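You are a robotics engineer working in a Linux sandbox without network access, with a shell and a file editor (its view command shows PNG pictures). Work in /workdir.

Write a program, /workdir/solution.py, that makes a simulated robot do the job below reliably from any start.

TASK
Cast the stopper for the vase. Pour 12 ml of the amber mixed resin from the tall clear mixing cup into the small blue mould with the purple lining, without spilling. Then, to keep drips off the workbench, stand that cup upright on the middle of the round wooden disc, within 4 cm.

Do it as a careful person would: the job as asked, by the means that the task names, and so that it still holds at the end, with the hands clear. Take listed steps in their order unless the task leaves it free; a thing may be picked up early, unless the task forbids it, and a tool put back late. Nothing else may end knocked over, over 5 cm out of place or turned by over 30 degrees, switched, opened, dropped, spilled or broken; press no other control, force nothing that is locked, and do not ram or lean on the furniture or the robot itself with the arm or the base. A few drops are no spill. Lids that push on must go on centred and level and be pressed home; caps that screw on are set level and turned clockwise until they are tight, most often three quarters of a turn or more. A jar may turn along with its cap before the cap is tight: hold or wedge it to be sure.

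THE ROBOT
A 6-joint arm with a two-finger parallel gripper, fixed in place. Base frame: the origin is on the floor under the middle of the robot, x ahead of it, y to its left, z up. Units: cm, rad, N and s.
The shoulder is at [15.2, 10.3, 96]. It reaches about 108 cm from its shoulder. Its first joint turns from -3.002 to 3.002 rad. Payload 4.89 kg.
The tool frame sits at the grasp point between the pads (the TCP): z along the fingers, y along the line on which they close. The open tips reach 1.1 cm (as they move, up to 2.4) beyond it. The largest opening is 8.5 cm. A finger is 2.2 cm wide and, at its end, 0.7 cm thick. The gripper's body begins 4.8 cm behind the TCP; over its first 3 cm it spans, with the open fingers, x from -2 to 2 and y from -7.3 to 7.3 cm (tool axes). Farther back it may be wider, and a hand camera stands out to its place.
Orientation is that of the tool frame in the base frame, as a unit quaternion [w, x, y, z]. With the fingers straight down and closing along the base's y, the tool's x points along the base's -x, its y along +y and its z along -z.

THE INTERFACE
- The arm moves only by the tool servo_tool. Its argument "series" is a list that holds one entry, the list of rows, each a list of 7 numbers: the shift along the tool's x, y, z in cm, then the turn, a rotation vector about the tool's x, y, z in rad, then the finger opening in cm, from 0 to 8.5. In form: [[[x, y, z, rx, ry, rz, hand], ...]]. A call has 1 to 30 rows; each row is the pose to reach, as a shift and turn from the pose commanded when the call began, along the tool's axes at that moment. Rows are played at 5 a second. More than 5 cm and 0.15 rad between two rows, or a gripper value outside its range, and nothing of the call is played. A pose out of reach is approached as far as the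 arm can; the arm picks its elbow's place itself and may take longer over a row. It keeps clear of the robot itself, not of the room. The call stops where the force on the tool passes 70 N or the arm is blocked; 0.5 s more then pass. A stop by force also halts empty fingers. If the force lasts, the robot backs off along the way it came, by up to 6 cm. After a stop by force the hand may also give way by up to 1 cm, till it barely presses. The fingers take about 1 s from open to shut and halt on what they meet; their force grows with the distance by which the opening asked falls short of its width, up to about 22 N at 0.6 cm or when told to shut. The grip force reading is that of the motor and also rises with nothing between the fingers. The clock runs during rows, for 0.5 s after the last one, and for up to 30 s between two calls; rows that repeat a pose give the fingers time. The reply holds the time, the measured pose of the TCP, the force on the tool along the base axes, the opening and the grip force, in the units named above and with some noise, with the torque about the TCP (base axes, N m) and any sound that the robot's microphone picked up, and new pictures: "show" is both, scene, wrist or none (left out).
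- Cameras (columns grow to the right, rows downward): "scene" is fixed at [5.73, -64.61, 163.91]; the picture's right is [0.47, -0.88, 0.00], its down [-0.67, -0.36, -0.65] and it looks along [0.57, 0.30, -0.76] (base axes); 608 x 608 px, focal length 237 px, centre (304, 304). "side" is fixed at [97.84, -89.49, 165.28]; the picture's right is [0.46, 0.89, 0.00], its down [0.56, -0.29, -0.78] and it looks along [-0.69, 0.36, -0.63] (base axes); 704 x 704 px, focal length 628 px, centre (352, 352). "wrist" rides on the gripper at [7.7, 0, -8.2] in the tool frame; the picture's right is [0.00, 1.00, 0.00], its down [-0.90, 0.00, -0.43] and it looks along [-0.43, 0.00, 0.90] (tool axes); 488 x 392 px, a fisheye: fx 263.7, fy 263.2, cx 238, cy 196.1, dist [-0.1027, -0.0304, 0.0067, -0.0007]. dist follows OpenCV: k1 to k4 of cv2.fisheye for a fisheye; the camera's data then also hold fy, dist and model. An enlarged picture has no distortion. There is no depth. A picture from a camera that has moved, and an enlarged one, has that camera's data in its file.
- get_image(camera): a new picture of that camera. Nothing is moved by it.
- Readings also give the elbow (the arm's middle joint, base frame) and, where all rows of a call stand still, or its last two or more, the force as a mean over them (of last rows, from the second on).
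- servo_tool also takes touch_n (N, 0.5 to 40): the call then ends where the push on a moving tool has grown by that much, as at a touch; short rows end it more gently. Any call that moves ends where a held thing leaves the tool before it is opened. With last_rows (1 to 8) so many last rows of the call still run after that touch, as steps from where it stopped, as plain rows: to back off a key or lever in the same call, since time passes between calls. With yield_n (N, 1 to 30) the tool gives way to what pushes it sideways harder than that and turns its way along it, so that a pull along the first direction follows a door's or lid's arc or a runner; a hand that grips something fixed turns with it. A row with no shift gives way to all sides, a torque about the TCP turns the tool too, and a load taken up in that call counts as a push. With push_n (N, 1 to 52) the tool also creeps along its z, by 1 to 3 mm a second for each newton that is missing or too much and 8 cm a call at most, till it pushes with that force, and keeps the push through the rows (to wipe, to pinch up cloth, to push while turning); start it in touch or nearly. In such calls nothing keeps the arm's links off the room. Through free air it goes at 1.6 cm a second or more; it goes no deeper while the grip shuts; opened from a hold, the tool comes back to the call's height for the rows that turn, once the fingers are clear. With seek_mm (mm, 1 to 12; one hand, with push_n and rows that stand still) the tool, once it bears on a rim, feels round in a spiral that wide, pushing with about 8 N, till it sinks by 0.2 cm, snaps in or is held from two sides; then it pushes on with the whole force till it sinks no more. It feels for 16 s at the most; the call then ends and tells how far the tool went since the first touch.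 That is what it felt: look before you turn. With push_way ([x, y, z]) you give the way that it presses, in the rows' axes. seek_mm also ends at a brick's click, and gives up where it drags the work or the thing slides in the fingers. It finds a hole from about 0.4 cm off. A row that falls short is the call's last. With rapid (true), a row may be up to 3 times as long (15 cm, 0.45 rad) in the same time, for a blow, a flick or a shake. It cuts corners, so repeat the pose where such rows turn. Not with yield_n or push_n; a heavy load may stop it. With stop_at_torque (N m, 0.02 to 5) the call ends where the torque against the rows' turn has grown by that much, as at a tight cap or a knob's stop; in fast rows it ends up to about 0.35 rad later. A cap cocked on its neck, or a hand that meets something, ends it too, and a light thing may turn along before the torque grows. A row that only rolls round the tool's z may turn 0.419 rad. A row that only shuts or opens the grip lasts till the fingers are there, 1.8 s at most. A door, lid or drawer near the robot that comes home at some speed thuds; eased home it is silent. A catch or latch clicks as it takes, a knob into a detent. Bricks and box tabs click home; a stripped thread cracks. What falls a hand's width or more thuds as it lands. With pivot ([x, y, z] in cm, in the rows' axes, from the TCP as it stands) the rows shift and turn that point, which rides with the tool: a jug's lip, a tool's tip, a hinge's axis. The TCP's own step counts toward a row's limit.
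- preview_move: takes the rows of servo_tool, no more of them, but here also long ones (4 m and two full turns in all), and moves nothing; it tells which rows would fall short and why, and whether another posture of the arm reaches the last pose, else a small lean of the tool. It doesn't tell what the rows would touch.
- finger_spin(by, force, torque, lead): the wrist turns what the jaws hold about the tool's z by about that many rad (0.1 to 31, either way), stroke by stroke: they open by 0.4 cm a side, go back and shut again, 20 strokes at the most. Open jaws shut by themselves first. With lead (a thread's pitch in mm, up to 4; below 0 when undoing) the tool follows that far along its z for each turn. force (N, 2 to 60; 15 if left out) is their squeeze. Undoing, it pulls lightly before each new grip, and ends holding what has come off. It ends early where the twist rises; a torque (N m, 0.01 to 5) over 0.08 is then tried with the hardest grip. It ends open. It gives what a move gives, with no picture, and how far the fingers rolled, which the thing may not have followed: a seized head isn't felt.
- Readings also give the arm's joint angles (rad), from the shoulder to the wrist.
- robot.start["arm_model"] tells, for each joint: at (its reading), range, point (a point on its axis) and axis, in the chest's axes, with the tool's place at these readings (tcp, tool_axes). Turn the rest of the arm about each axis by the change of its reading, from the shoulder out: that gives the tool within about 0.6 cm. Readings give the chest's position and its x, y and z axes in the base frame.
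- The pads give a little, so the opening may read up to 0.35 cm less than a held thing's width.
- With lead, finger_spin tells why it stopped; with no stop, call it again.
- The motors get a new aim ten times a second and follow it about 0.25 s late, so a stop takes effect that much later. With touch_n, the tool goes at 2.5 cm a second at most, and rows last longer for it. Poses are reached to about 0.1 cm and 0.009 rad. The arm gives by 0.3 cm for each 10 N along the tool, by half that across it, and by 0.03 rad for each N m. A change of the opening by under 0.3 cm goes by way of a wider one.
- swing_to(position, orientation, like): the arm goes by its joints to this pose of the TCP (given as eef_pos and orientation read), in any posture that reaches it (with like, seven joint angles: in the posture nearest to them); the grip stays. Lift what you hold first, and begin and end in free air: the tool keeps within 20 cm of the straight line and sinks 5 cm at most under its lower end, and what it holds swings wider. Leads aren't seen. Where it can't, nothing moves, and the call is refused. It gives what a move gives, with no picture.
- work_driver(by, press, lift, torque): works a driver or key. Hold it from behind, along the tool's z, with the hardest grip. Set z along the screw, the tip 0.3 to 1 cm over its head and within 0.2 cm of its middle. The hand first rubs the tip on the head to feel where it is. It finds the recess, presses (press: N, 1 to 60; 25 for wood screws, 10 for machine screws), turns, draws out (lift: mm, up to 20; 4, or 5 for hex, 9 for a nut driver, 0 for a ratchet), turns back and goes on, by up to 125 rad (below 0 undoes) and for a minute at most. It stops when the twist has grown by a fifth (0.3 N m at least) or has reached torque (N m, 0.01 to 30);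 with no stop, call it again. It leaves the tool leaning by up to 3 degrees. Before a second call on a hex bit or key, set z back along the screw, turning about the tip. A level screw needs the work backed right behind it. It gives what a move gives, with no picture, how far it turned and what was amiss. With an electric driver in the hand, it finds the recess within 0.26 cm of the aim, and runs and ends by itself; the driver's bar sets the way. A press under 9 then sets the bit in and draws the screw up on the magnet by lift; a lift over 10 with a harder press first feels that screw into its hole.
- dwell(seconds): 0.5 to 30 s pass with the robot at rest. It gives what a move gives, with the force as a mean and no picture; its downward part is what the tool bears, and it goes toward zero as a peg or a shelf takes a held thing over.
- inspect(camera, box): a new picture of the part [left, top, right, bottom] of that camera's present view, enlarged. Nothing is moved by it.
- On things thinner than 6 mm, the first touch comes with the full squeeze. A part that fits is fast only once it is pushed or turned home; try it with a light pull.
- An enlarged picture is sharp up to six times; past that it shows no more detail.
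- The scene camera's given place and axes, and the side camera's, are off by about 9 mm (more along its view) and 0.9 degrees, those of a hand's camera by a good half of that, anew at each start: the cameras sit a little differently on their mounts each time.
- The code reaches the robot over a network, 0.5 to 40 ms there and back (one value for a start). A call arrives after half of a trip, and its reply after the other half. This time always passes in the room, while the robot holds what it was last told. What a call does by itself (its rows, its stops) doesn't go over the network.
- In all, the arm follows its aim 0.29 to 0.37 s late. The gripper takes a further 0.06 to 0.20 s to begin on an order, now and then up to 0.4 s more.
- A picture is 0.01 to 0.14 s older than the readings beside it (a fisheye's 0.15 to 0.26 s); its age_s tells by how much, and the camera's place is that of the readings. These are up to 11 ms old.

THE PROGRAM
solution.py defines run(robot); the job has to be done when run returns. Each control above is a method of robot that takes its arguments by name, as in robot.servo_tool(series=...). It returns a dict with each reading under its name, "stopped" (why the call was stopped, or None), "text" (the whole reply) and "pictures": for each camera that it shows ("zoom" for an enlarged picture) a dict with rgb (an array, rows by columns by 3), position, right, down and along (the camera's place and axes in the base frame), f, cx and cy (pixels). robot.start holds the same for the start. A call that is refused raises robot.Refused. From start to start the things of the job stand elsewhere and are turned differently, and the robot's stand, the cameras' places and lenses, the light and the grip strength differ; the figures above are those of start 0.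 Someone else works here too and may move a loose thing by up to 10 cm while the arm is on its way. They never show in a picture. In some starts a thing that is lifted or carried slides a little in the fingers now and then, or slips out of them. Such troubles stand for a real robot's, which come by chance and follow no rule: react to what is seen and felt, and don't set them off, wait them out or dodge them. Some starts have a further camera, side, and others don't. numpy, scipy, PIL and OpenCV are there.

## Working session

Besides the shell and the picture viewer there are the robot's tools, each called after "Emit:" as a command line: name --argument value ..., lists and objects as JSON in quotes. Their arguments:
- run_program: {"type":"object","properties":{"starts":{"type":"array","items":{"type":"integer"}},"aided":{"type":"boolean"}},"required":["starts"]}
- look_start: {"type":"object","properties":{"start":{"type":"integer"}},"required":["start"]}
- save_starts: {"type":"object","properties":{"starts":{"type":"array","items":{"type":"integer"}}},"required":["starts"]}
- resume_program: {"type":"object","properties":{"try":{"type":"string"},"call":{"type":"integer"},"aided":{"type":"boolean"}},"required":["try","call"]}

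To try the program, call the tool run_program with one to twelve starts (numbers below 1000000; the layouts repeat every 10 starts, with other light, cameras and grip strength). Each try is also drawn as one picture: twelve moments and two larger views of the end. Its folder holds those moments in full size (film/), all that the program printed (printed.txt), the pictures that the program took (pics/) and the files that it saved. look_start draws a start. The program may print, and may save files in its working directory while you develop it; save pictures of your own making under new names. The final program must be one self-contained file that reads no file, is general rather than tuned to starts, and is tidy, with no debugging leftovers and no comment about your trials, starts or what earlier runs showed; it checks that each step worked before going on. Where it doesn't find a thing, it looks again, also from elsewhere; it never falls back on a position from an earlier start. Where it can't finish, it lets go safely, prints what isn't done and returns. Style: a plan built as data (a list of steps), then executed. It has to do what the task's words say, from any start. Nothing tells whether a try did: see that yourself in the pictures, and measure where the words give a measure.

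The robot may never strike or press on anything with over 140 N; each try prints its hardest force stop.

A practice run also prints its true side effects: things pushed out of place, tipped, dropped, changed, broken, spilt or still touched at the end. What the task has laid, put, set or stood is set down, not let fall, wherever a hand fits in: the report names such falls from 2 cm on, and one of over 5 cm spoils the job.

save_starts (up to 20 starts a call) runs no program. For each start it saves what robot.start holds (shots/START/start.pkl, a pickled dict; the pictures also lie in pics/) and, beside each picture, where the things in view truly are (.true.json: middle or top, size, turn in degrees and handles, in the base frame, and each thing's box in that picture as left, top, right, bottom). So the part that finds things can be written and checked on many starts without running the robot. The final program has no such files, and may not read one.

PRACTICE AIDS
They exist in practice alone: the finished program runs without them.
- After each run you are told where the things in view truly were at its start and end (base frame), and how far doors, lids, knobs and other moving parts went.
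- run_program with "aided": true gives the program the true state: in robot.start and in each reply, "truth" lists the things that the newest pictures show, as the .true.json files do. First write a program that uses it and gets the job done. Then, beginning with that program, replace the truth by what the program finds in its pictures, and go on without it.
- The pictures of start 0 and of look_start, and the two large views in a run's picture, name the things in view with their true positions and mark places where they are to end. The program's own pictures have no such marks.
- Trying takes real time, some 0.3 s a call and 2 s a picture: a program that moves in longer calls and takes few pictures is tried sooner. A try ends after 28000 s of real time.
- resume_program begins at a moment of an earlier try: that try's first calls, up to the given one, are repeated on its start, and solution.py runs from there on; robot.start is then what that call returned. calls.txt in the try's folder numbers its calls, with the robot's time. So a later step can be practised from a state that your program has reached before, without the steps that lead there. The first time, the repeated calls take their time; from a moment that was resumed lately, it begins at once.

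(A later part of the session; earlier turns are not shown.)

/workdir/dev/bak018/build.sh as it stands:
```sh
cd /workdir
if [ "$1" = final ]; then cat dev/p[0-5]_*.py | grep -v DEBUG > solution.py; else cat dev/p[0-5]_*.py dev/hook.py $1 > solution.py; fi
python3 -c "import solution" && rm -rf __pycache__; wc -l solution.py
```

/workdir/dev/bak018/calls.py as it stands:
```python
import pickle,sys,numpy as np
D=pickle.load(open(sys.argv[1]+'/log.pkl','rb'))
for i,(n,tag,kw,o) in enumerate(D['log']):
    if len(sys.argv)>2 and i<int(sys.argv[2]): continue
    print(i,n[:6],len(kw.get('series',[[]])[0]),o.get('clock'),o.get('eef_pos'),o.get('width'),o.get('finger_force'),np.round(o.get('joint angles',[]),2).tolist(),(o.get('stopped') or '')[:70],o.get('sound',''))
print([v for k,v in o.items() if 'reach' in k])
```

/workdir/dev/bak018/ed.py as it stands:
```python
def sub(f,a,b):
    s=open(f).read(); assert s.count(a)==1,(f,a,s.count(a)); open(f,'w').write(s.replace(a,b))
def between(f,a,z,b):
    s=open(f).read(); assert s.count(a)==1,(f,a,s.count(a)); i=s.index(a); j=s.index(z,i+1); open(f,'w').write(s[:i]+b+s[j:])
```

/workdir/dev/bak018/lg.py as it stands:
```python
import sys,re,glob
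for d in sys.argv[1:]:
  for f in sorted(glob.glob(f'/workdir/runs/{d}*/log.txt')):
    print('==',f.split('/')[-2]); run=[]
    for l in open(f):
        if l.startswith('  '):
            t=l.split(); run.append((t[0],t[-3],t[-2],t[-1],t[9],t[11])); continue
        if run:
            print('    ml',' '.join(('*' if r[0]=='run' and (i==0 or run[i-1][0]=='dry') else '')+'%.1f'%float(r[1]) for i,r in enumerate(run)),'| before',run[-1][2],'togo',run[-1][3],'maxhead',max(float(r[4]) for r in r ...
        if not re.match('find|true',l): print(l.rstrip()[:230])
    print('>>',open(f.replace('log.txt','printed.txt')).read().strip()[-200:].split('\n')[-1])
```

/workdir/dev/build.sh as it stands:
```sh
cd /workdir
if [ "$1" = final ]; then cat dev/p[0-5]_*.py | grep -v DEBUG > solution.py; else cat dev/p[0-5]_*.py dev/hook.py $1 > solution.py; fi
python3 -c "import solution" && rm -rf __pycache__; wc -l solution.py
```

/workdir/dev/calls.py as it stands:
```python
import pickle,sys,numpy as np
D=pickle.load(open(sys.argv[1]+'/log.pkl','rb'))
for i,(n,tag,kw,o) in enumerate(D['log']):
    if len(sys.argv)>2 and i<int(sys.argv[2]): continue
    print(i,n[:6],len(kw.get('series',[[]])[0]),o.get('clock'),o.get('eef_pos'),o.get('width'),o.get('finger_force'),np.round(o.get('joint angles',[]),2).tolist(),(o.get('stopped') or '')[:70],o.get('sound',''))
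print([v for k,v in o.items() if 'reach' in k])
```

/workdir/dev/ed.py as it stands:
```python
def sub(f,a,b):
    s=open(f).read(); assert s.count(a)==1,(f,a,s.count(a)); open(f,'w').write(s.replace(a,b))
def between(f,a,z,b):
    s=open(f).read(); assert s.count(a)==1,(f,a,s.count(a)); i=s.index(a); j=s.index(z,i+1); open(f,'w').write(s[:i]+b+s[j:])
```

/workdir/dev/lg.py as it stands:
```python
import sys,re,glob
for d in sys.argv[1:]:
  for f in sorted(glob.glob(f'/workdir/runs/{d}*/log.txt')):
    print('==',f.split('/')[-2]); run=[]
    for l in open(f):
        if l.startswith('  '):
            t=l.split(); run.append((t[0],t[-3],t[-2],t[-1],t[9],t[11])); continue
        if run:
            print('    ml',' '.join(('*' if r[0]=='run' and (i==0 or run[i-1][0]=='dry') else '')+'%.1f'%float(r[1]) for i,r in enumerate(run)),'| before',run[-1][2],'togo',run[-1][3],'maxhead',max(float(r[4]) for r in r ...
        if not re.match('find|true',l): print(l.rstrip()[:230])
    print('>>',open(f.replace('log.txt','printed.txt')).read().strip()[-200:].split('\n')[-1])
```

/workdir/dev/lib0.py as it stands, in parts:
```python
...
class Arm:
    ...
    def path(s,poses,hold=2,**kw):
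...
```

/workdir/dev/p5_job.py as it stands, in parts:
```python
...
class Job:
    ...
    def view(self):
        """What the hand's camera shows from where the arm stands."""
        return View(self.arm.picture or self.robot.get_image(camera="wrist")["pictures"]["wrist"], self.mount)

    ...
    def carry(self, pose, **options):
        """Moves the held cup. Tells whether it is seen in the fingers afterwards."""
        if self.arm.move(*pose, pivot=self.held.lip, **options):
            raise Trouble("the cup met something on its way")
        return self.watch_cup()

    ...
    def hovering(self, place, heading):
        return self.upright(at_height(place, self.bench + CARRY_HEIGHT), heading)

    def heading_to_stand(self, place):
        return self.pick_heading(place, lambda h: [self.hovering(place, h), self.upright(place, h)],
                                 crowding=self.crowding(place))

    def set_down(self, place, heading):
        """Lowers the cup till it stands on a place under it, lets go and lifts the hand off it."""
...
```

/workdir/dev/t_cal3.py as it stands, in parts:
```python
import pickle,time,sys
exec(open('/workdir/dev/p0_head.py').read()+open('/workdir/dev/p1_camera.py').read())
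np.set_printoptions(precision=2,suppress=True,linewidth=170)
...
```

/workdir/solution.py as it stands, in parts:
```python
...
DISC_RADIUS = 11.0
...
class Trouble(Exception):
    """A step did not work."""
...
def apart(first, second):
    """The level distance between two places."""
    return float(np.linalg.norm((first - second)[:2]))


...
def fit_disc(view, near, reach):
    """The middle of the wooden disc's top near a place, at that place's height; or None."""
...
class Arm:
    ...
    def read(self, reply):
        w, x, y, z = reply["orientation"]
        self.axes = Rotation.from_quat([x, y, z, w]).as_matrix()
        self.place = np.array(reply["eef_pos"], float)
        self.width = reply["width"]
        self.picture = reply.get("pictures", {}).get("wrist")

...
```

```bash
cd /workdir && for f in runs/021*/log.txt; do echo -n "$f: "; grep '^gauge' $f | sed -E 's/.*V ([0-9.]+) .*\] +([-0-9.]+) \[.*/\1 (\2)/' | tr '\n' ' '; grep '^stand' $f | sed -E 's/.*V ([0-9.]+) .*/upright \1/'; done; python3 dev/lg.py 021_start23092 | cut -c1-300; python3 dev/calls.py runs/021_start23092 74 | cut -c1-200; df -h /workdir | tail -1
```

```text
runs/021_start21090/log.txt: 40.61 (0.0) 30.19 (10.43) 28.05 (12.56) upright 29.57
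runs/021_start22091/log.txt: 40.64 (0.0) 29.56 (11.08) 28.47 (12.16) upright 30.12
runs/021_start23092/log.txt: 40.02 (0.0) 29.23 (10.79) 27.07 (12.95) upright 28.19
runs/021_start24093/log.txt: 39.96 (0.0) 29.31 (10.65) 27.66 (12.3) upright 29.14
runs/021_start25094/log.txt: 40.15 (0.0) 29.49 (10.67) 28.06 (12.1) upright 29.86
runs/021_start26095/log.txt: 40.34 (0.0) 29.45 (10.89) 28.39 (11.95) upright 29.37
runs/021_start27096/log.txt: 39.90 (0.0) 29.05 (10.85) 27.67 (12.22) upright 28.09
runs/021_start28097/log.txt: 39.58 (0.0) 29.74 (9.83) 27.72 (11.85) upright 28.34
runs/021_start29098/log.txt: 40.00 (0.0) 27.98 (12.02) upright 28.30
runs/021_start30099/log.txt: 39.72 (0.0) 28.59 (11.12) 28.14 (11.57) upright 29.38
runs/021_start31101/log.txt: 40.37 (0.0) 29.96 (10.41) 28.08 (12.3) upright 29.68
runs/021_start32109/log.txt: 39.32 (0.0) 29.58 (9.75) 27.71 (11.61) upright 27.72
== 021_start23092
pick up the cup #16 42.5 6.74 tilt 0.72 V 38.51 head -7.753 arm -0.34 [ 1.96 -0.   -1.91]
gauge #22 50.9 6.74 tilt 50.38 V 40.02 head -2.288 arm 50.27 [ 1.92  0.04 -1.93] 0.0 [44.8  45.33 94.92]
    ml 37.1 37.0 37.0 37.3 37.1 36.7 37.0 *37.6 36.3 36.1 35.8 35.2 34.5 33.5 33.4 32.5 30.5 30.6 29.7 29.3 28.0 27.6 26.9 26.4 25.6 | before 37.08 togo -0.2 maxhead 0.2 arm 75.97
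gauge #51 96.7 6.76 tilt 51.41 V 29.23 head -2.520 arm 51.52 [ 1.92  0.04 -1.87] 10.79 [44.81 45.33 94.86]
    ml 24.9 25.3 25.2 24.6 25.1 25.0 25.6 25.0 24.7 *24.6 24.9 25.1 24.5 23.9 24.7 24.1 23.8 23.8 24.0 23.1 22.2 | before 25.02 togo -0.78 maxhead 0.151 arm 76.40
gauge #76 137.5 6.77 tilt 51.39 V 27.07 head -2.603 arm 51.70 [ 1.93  0.02 -1.87] 12.95 [44.8  45.31 94.77]
pour 12 ml into the mould #77 141.3 6.71 tilt 19.53 V 26.29 head -6.567 arm 20.20 [ 1.96  0.02 -1.87]
touch #85 162.4 6.77 tilt 0.13 V 25.05 head -8.322 arm 0.58 [ 2.01  0.02 -1.88] True [0.02 0.08 0.02] [ 75.71 -12.46 111.04]
stand the cup on the middle of the disc #91 172.3 8.52 tilt 0.21 V 28.19 head -8.191 arm 0.55 [ 98.33  11.51 101.06]
>> Poured 12.9 ml; the cup stands 0.6 cm from the disc's middle.
74 servo_ 9 134.7 [45.49, 41.08, 99.28] 6.77 12.1 [0.71, 0.36, 0.0, 1.53, 1.66, 1.91, 2.15]  
75 servo_ 11 137.5 [45.55, 40.69, 102.91] 6.77 11.7 [0.61, 0.22, 0.0, 1.61, 1.77, 1.67, 2.01]  
76 inspec 0 None None None None []  
77 servo_ 13 141.3 [45.53, 40.64, 112.05] 6.71 12.3 [0.37, 0.02, 0.0, 1.68, 1.78, 1.14, 1.8]  
78 previe 2 None None None None []  
79 previe 10 None None None None []  
80 servo_ 16 145.5 [61.68, 24.96, 111.87] 6.71 11.9 [-0.03, 0.07, 0.0, 1.72, 1.99, 1.0, 1.87]  
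81 servo_ 16 149.3 [78.31, 10.03, 111.55] 6.71 11.7 [-0.26, 0.31, 0.0, 1.56, 2.29, 0.9, 2.19]  
82 previe 2 None None None None []  
83 servo_ 15 153.4 [98.52, 12.06, 111.61] 6.71 12.3 [-0.17, 0.86, 0.0, 0.7, 2.03, 0.94, 2.29]  
84 servo_ 10 159.3 [98.31, 11.45, 100.14] 6.71 12.0 [-0.18, 0.89, 0.0, 0.93, 2.29, 0.93, 2.28]  
85 servo_ 18 162.4 [98.23, 11.66, 98.41] 6.77 11.8 [-0.18, 0.9, 0.0, 0.96, 2.35, 0.94, 2.3] stopped in row 11: the force on the tool changed by as much as was ask 
86 servo_ 3 164.0 [98.22, 11.58, 98.39] 8.52 0.1 [-0.18, 0.9, 0.0, 0.96, 2.35, 0.94, 2.3]  
87 servo_ 3 165.6 [98.3, 11.54, 98.39] 8.52 0.2 [-0.18, 0.9, 0.0, 0.96, 2.34, 0.94, 2.3]  
88 servo_ 11 168.5 [98.3, 11.55, 106.47] 8.52 0.0 [-0.18, 0.85, 0.0, 0.84, 2.18, 0.94, 2.3]  
89 inspec 0 None None None None []  
90 previe 10 None None None None []  
91 servo_ 13 172.3 [88.89, 1.29, 115.44] 8.52 0.1 [-0.34, 0.56, 0.0, 1.08, 2.0, 0.87, 2.1]  
[]
/dev/vda        252G  6.9G   75G   9% /
```

View /workdir/runs/021_start23092/film.png

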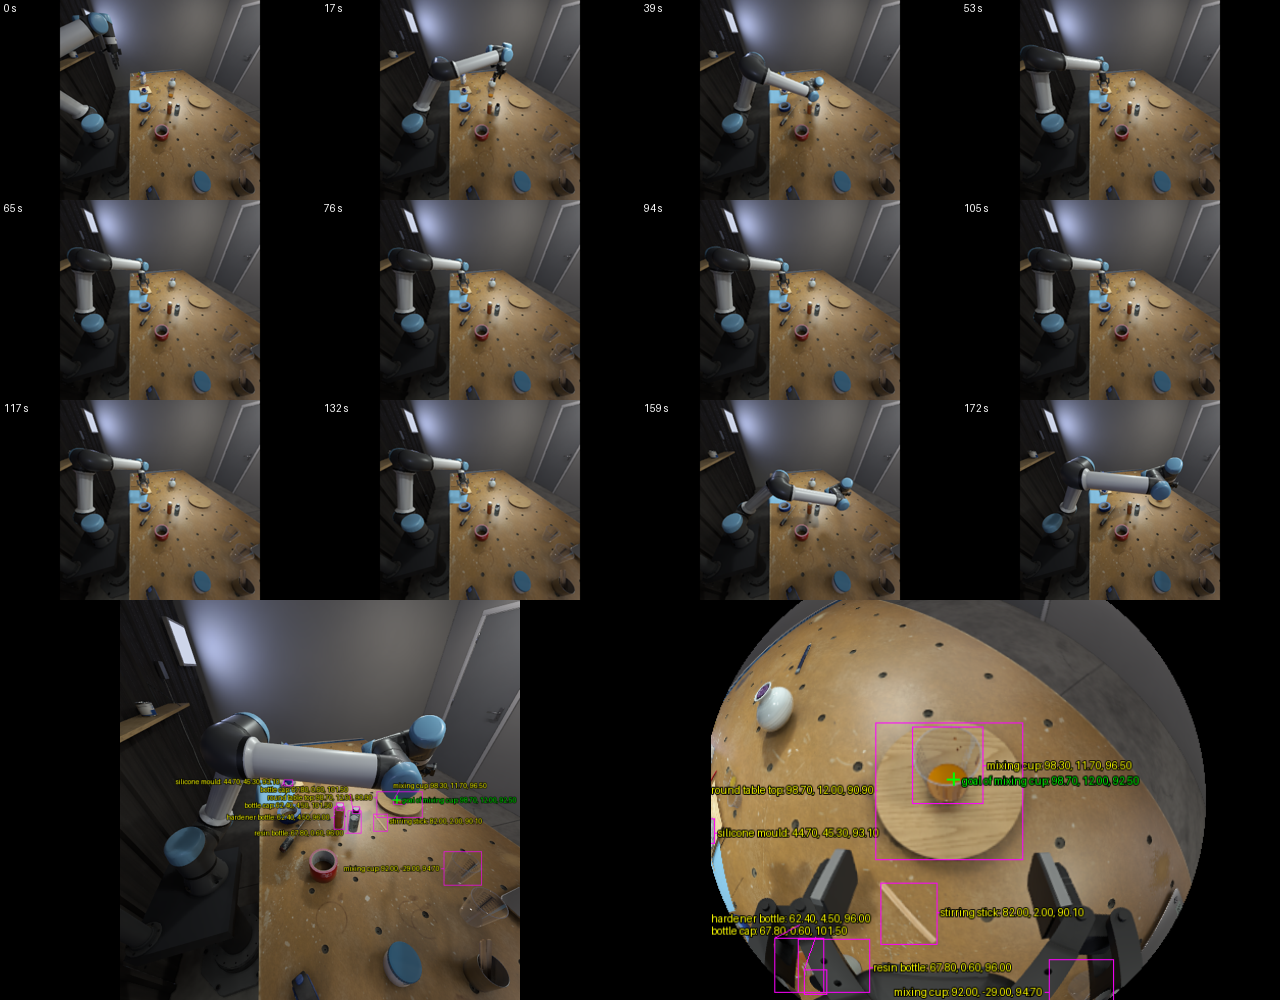

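```bash
cd /workdir && python3 - <<'E'
import sys; sys.path.insert(0,'dev')
from ed import *
f='dev/p5_job.py'
between(f,"        for _ in range(3):\n            if apart(self.cup.foot, self.disc)","        self.set_down(self.disc, heading)\n        if self.sight_cup",'''        heading = self.heading_to_stand(self.disc)
        self.carry(self.hovering(self.disc, heading))
        below = fit_disc(self.view(), self.disc, 12)
        if below is not None and apart(below, self.disc) > DISC_RADIUS / 2:
            raise Trouble("the disc is not where it was")
''')
E
sh dev/build.sh final; awk 'length>120 {print FNR": "length}' solution.py; grep -n -i -E "debug|pickle|open\(|truth|trial|TODO" solution.py; python3 -m pyflakes solution.py 2>&1 | head; python3 - <<'E'
import re,ast
s=open('/workdir/solution.py').read()
t=ast.parse(s)
names=[n.name for n in ast.walk(t) if isinstance(n,(ast.FunctionDef,ast.ClassDef))]+re.findall(r'^([A-Z_]+) =',s,re.M)
print([n for n in names if len(re.findall(r'\b'+n+r'\b',s))<2])
print(re.findall(r'\n\n\n\n',s))
E
sed -n 1,72p solution.py; sed -n '/    def recover/,$p' solution.py
```

```text
1129 solution.py
python3.13: No module named pyflakes
[]
[]
"""Casts the stopper: pours 12 ml of resin from the mixing cup into the mould, then stands the cup on the disc.

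The cup is held at a slant, so that the hand's camera looks along its axis. The outlines of its rim and of the
resin then give the cup's seat in the fingers and the ml that it holds, and the pour is steered by those.
Lengths are in cm and angles in rad; places are in the base frame unless said otherwise.
"""
import itertools
from contextlib import suppress
from dataclasses import dataclass, replace
from typing import Callable

import cv2
import numpy as np
from scipy import ndimage
from scipy.optimize import brentq, least_squares
from scipy.spatial.transform import Rotation

UP = np.array([0.0, 0.0, 1.0])
DEGREE = np.pi / 180

# The job
DOSE = 12.0                     # ml
DOSE_SLACK = 0.5                # a pour that is short by more ml is topped up
OFF_MIDDLE = 2.5                # a cup farther than this from the disc's middle is stood anew
MOST_TROUBLES = 8

# The sizes of the things
BENCH_HEIGHT = 90.0
RIM_RADIUS = 3.75
RIM_HEIGHT = 9.42
MOUTH_RADIUS = 3.61
CUP_TAPER = 0.095
CUP_DEPTH = 9.37
RESIN_HEIGHT = 1.4
MOULD_RADIUS = 2.4
MOULD_HEIGHT = 5.0
DISC_RADIUS = 11.0
DISC_HEIGHT = 1.8

# The grip and the moves; heights count from the bench
OPEN = 8.5
GRIP_OPENING = 6.45
GRIP_DEPTH = 2.8                # under the rim
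GRIP_PITCH = 45 * DEGREE
LEAST_SQUEEZE = 0.25
CARRY_HEIGHT = 15.0             # of the cup's foot
CLEAR_HEIGHT = 19.0             # of the empty fingers
HOVER_HEIGHT = 30.0             # of the hand's camera before it comes down on the cup
WRIST_HEIGHT = 20.0             # that keeps the wrist's housing above the things on the bench
ELBOW_ROOM = 15.0               # behind the first joint
REACH = 112.0

# The pour
GAUGE_TILT = 50 * DEGREE
SURE_SHARE = 0.92               # of what is missing is poured before it is measured again
LEAST_POUR = 0.9                # ml that the pictures tell from none
LIP_SHORT = 0.2                 # of the mould's middle
RUNNING_HEAD = 0.06             # of the resin over the lip when it begins to run
ML_PER_MISREAD_TILT = 80.0
RUNS_BACK = 0.6                 # ml that are out of sight while the resin runs, but stay in the cup

# The pictures
WIDEST_RAY = 1.3
RIM_SAMPLES = 120


class Trouble(Exception):
    """A step did not work."""


# ---------------------------------------------------------------- pictures

    def recover(self, for_good=False):
        """Rights and lifts a held cup, sets it down if it needs a new grip or the job ends, and clears the hand."""
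        arm = self.arm
        if self.held and arm.squeeze < 0.1:
            self.let_go()
        keep = self.held and not for_good and (self.dosed() or self.seated_well())
        if self.held:
            lip, axes = arm.place + arm.axes @ self.held.lip, cup_axes(arm.heading) @ self.held.axes.T
            self.carry((at_height(lip, self.bench + CARRY_HEIGHT + RIM_HEIGHT) - axes @ self.held.lip, axes))
        for place in [self.disc, self.home] if self.poured > 0.5 else [self.home, self.disc]:
            if self.held and not keep:
                with suppress(Trouble):
                    arm.rise_to(self.bench + CARRY_HEIGHT + RIM_HEIGHT - GRIP_DEPTH)
                    heading = self.heading_to_stand(place)
                    self.carry(self.hovering(place, heading))
                    self.set_down(place, heading)
        arm.rise_to(self.bench + CLEAR_HEIGHT)

    # ------------------------------------------------------------ the steps

    def find_mould_and_disc(self):
        """Surveys the bench till both are found, with a close look at the mould."""
        for moulds, discs, ambers in self.surveys():
            self.amber_spots += ambers
            self.disc = (discs + [self.disc])[0]
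            if moulds and not self.mould_sights:
                self.mould = moulds[0]
                self.look_from(self.mould, 29, 75 * DEGREE, swing=40 * DEGREE)
                self.sight_mould(14)
            if self.mould_sights and self.disc is not None:
                return

    def find_cup(self):
        """Looks straight down on amber spots in turn, till one of them proves to be the cup."""
        tried = []
        for spots in itertools.chain([self.amber_spots[:3]], (ambers for _, _, ambers in self.surveys())):
            while spots := [spot for spot in spots if all(apart(spot, other) > 3 for other in tried)]:
                tried.append(spots[0])
                with suppress(Trouble):
                    view = self.look_from(spots[0], 32, 80 * DEGREE, swing=62 * DEGREE)
                    if self.sight_cup(spots[0], 12):
                        return
                    spots = resin_spots(view, level_grid(spots[0], 18, 0.3, self.bench + RESIN_HEIGHT))[:1] + spots

    def true_camera(self):
        """Works out how the hand's camera sits from the last pictures of the bench."""
        self.look_from(self.cup.rim, HOVER_HEIGHT, GRIP_PITCH, crowding=self.crowding(self.cup.rim))
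        mount, bench, agreeing = calibrate(self.pictures[-4:])
        if agreeing < 30:
            self.cup = None
            raise Trouble("the pictures of the bench do not agree")
        self.mount, self.bench, self.trued = mount, bench, True

    def pick_up(self):
        """Comes down round the cup in stages, with a look at each, grips it lightly and lifts it."""
        arm, self.amber_spots = self.arm, [self.cup.foot] + self.amber_spots
        if apart(self.cup.rim, arm.place) > 1.5 or angle_between(arm.axes, tool_axes(arm.heading, GRIP_PITCH)) > 0.05:
            self.look_from(self.cup.rim, HOVER_HEIGHT, GRIP_PITCH, crowding=self.crowding(self.cup.rim))
        grasp = self.cup.rim - GRIP_DEPTH * UP
        heading = self.pick_heading(grasp, lambda h: [(grasp + z * UP, tool_axes(h, GRIP_PITCH)) for z in (15, 0)],
                                    crowding=self.crowding(grasp))
        axes = tool_axes(heading, GRIP_PITCH)
        if angle_between(arm.axes, axes) > 0.05:
            arm.move(arm.place, axes)
        for height, leeway, touch in ((5.5, 2.0, None), (0.4, 1.0, 4.0), (0.0, 0.8, None)):
            self.cup = None
            if not self.sight_cup(arm.place, 12) or apart(self.cup.rim, arm.place) > leeway:
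                raise Trouble("the cup is not where it was")
            grasp = self.cup.rim - GRIP_DEPTH * UP
            if touch and apart(grasp, arm.place) > 0.2:
                arm.move(at_height(grasp, arm.place[2]), show="none")
            if arm.move(grasp + height * UP, axes, pace=2.0, touch=touch):
                raise Trouble("the fingers met something on their way round the cup")
        self.home = self.cup.foot
        self.note_seat()
        arm.set_fingers(GRIP_OPENING)
        self.watch_cup()
        self.carry((arm.place + 1.2 * UP, axes))
        self.carry((grasp + CARRY_HEIGHT * UP, axes))

    def pour(self):
        """Brings the cup's lip over the mould, then pours and measures by turns till the dose has run out."""
        def heading_to_pour():
            tilts = np.array([20, 45, 50, 65, 82]) * DEGREE
            return self.pick_heading(self.mould, lambda h: [self.tipped(h, tilt) for tilt in tilts])

        self.approach(lambda h: self.tipped(h, 45 * DEGREE), heading_to_pour(),
                      ([0, 0, 0], [-7, 0, 2], [7, 0, 2], [0, 8, 6]), self.sight_mould)
        self.mould_sights, heading = self.mould_sights[-1:], heading_to_pour()
        if apart(self.tipped(heading, 45 * DEGREE)[0], self.arm.place) > 2:
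            self.tip(heading, 45 * DEGREE)
        self.gauge(heading)
        for _ in range(6):
            if self.dosed():
                break
            self.tip(heading, self.cup.brimming_tilt() - 9 * DEGREE)
            self.trickle(heading, max(SURE_SHARE * (DOSE - self.poured), LEAST_POUR))
            self.gauge(heading)
        self.carry(self.tipped(heading, 20 * DEGREE))

    def stand_on_disc(self):
        """Looks at the disc past the cup, stands the cup on it, and looks at both again as the hand withdraws."""
        arm, heading = self.arm, self.heading_to_stand(self.disc)
        self.approach(lambda h: self.hovering(self.disc, h), heading,
                      ([-14, 12, 0], [-16, 0, 0], [0, 0, 0], [-8, -16, 6]), self.sight_disc)
        heading = self.heading_to_stand(self.disc)
        self.carry(self.hovering(self.disc, heading))
        below = fit_disc(self.view(), self.disc, 12)
        if below is not None and apart(below, self.disc) > DISC_RADIUS / 2:
            raise Trouble("the disc is not where it was")
        self.set_down(self.disc, heading)
        if self.sight_cup(self.disc, 6):
            self.cup = fit_cup(self.close_up(), self.cup, standing_on=self.disc[2]) or self.cup
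        clear = (arm.place + 9 * UP - back * level(heading) for back in (14, 7))
        arm.move(next((place for place in clear if arm.can_move(place, arm.axes)), arm.place + 9 * UP))
        self.sight_disc(12)

    def dosed(self):
        return self.poured > DOSE - DOSE_SLACK

    def finished(self):
        return bool(self.dosed() and self.cup and not self.held and apart(self.cup.foot, self.disc) < OFF_MIDDLE)


# ---------------------------------------------------------------- the plan

@dataclass
class Step:
    words: str
    act: Callable[[Job], None]
    holds: Callable[[Job], bool]


PLAN = [
    Step("find the mould and the disc", Job.find_mould_and_disc, lambda job: job.mould_sights and job.disc is not None),
    Step("find the cup with the resin", Job.find_cup, lambda job: job.cup),
    Step("true up the hand's camera", Job.true_camera, lambda job: job.trued),
    Step("pick up the cup", Job.pick_up, lambda job: job.held or job.finished()),
    Step("pour 12 ml into the mould", Job.pour, Job.dosed),
    Step("stand the cup on the middle of the disc", Job.stand_on_disc, Job.finished),
]


def run(robot):
    """Does the first step of the plan that doesn't hold, till all hold or there has been too much trouble."""
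    job, troubles = Job(robot), 0
    while (left := [step for step in PLAN if not step.holds(job)]) and troubles < MOST_TROUBLES:
        try:
            left[0].act(job)
            if not left[0].holds(job):
                raise Trouble("its check failed")
        except (Trouble, robot.Refused) as trouble:
            print(f"Trouble with '{left[0].words}': {trouble}")
            troubles += 1
            with suppress(Trouble, robot.Refused):
                job.recover(for_good=troubles == MOST_TROUBLES)
    if left:
        print("Not done: " + "; ".join(step.words for step in left))
    else:
        off_middle = apart(job.cup.foot, job.disc)
        print(f"Poured {job.poured:.1f} ml; the cup stands {off_middle:.1f} cm from the disc's middle.")
```

```bash
cd /workdir && python3 - <<'E'
import sys; sys.path.insert(0,'dev')
from ed import *
f='dev/p0_head.py'
sub(f,"ML_PER_MISREAD_TILT = 80.0\n","ML_PER_MISREAD_TILT = 80.0      # by which a reading is off for each rad that its tilt is off\n")
sub(f,"WIDEST_RAY = 1.3\n","WIDEST_RAY = 1.3                # from a camera's axis\n")
E
sh dev/build.sh final; md5sum solution.py
```

```text
1129 solution.py
55bb5781c8cea2f82cc63b3e2210eb20  solution.py
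```

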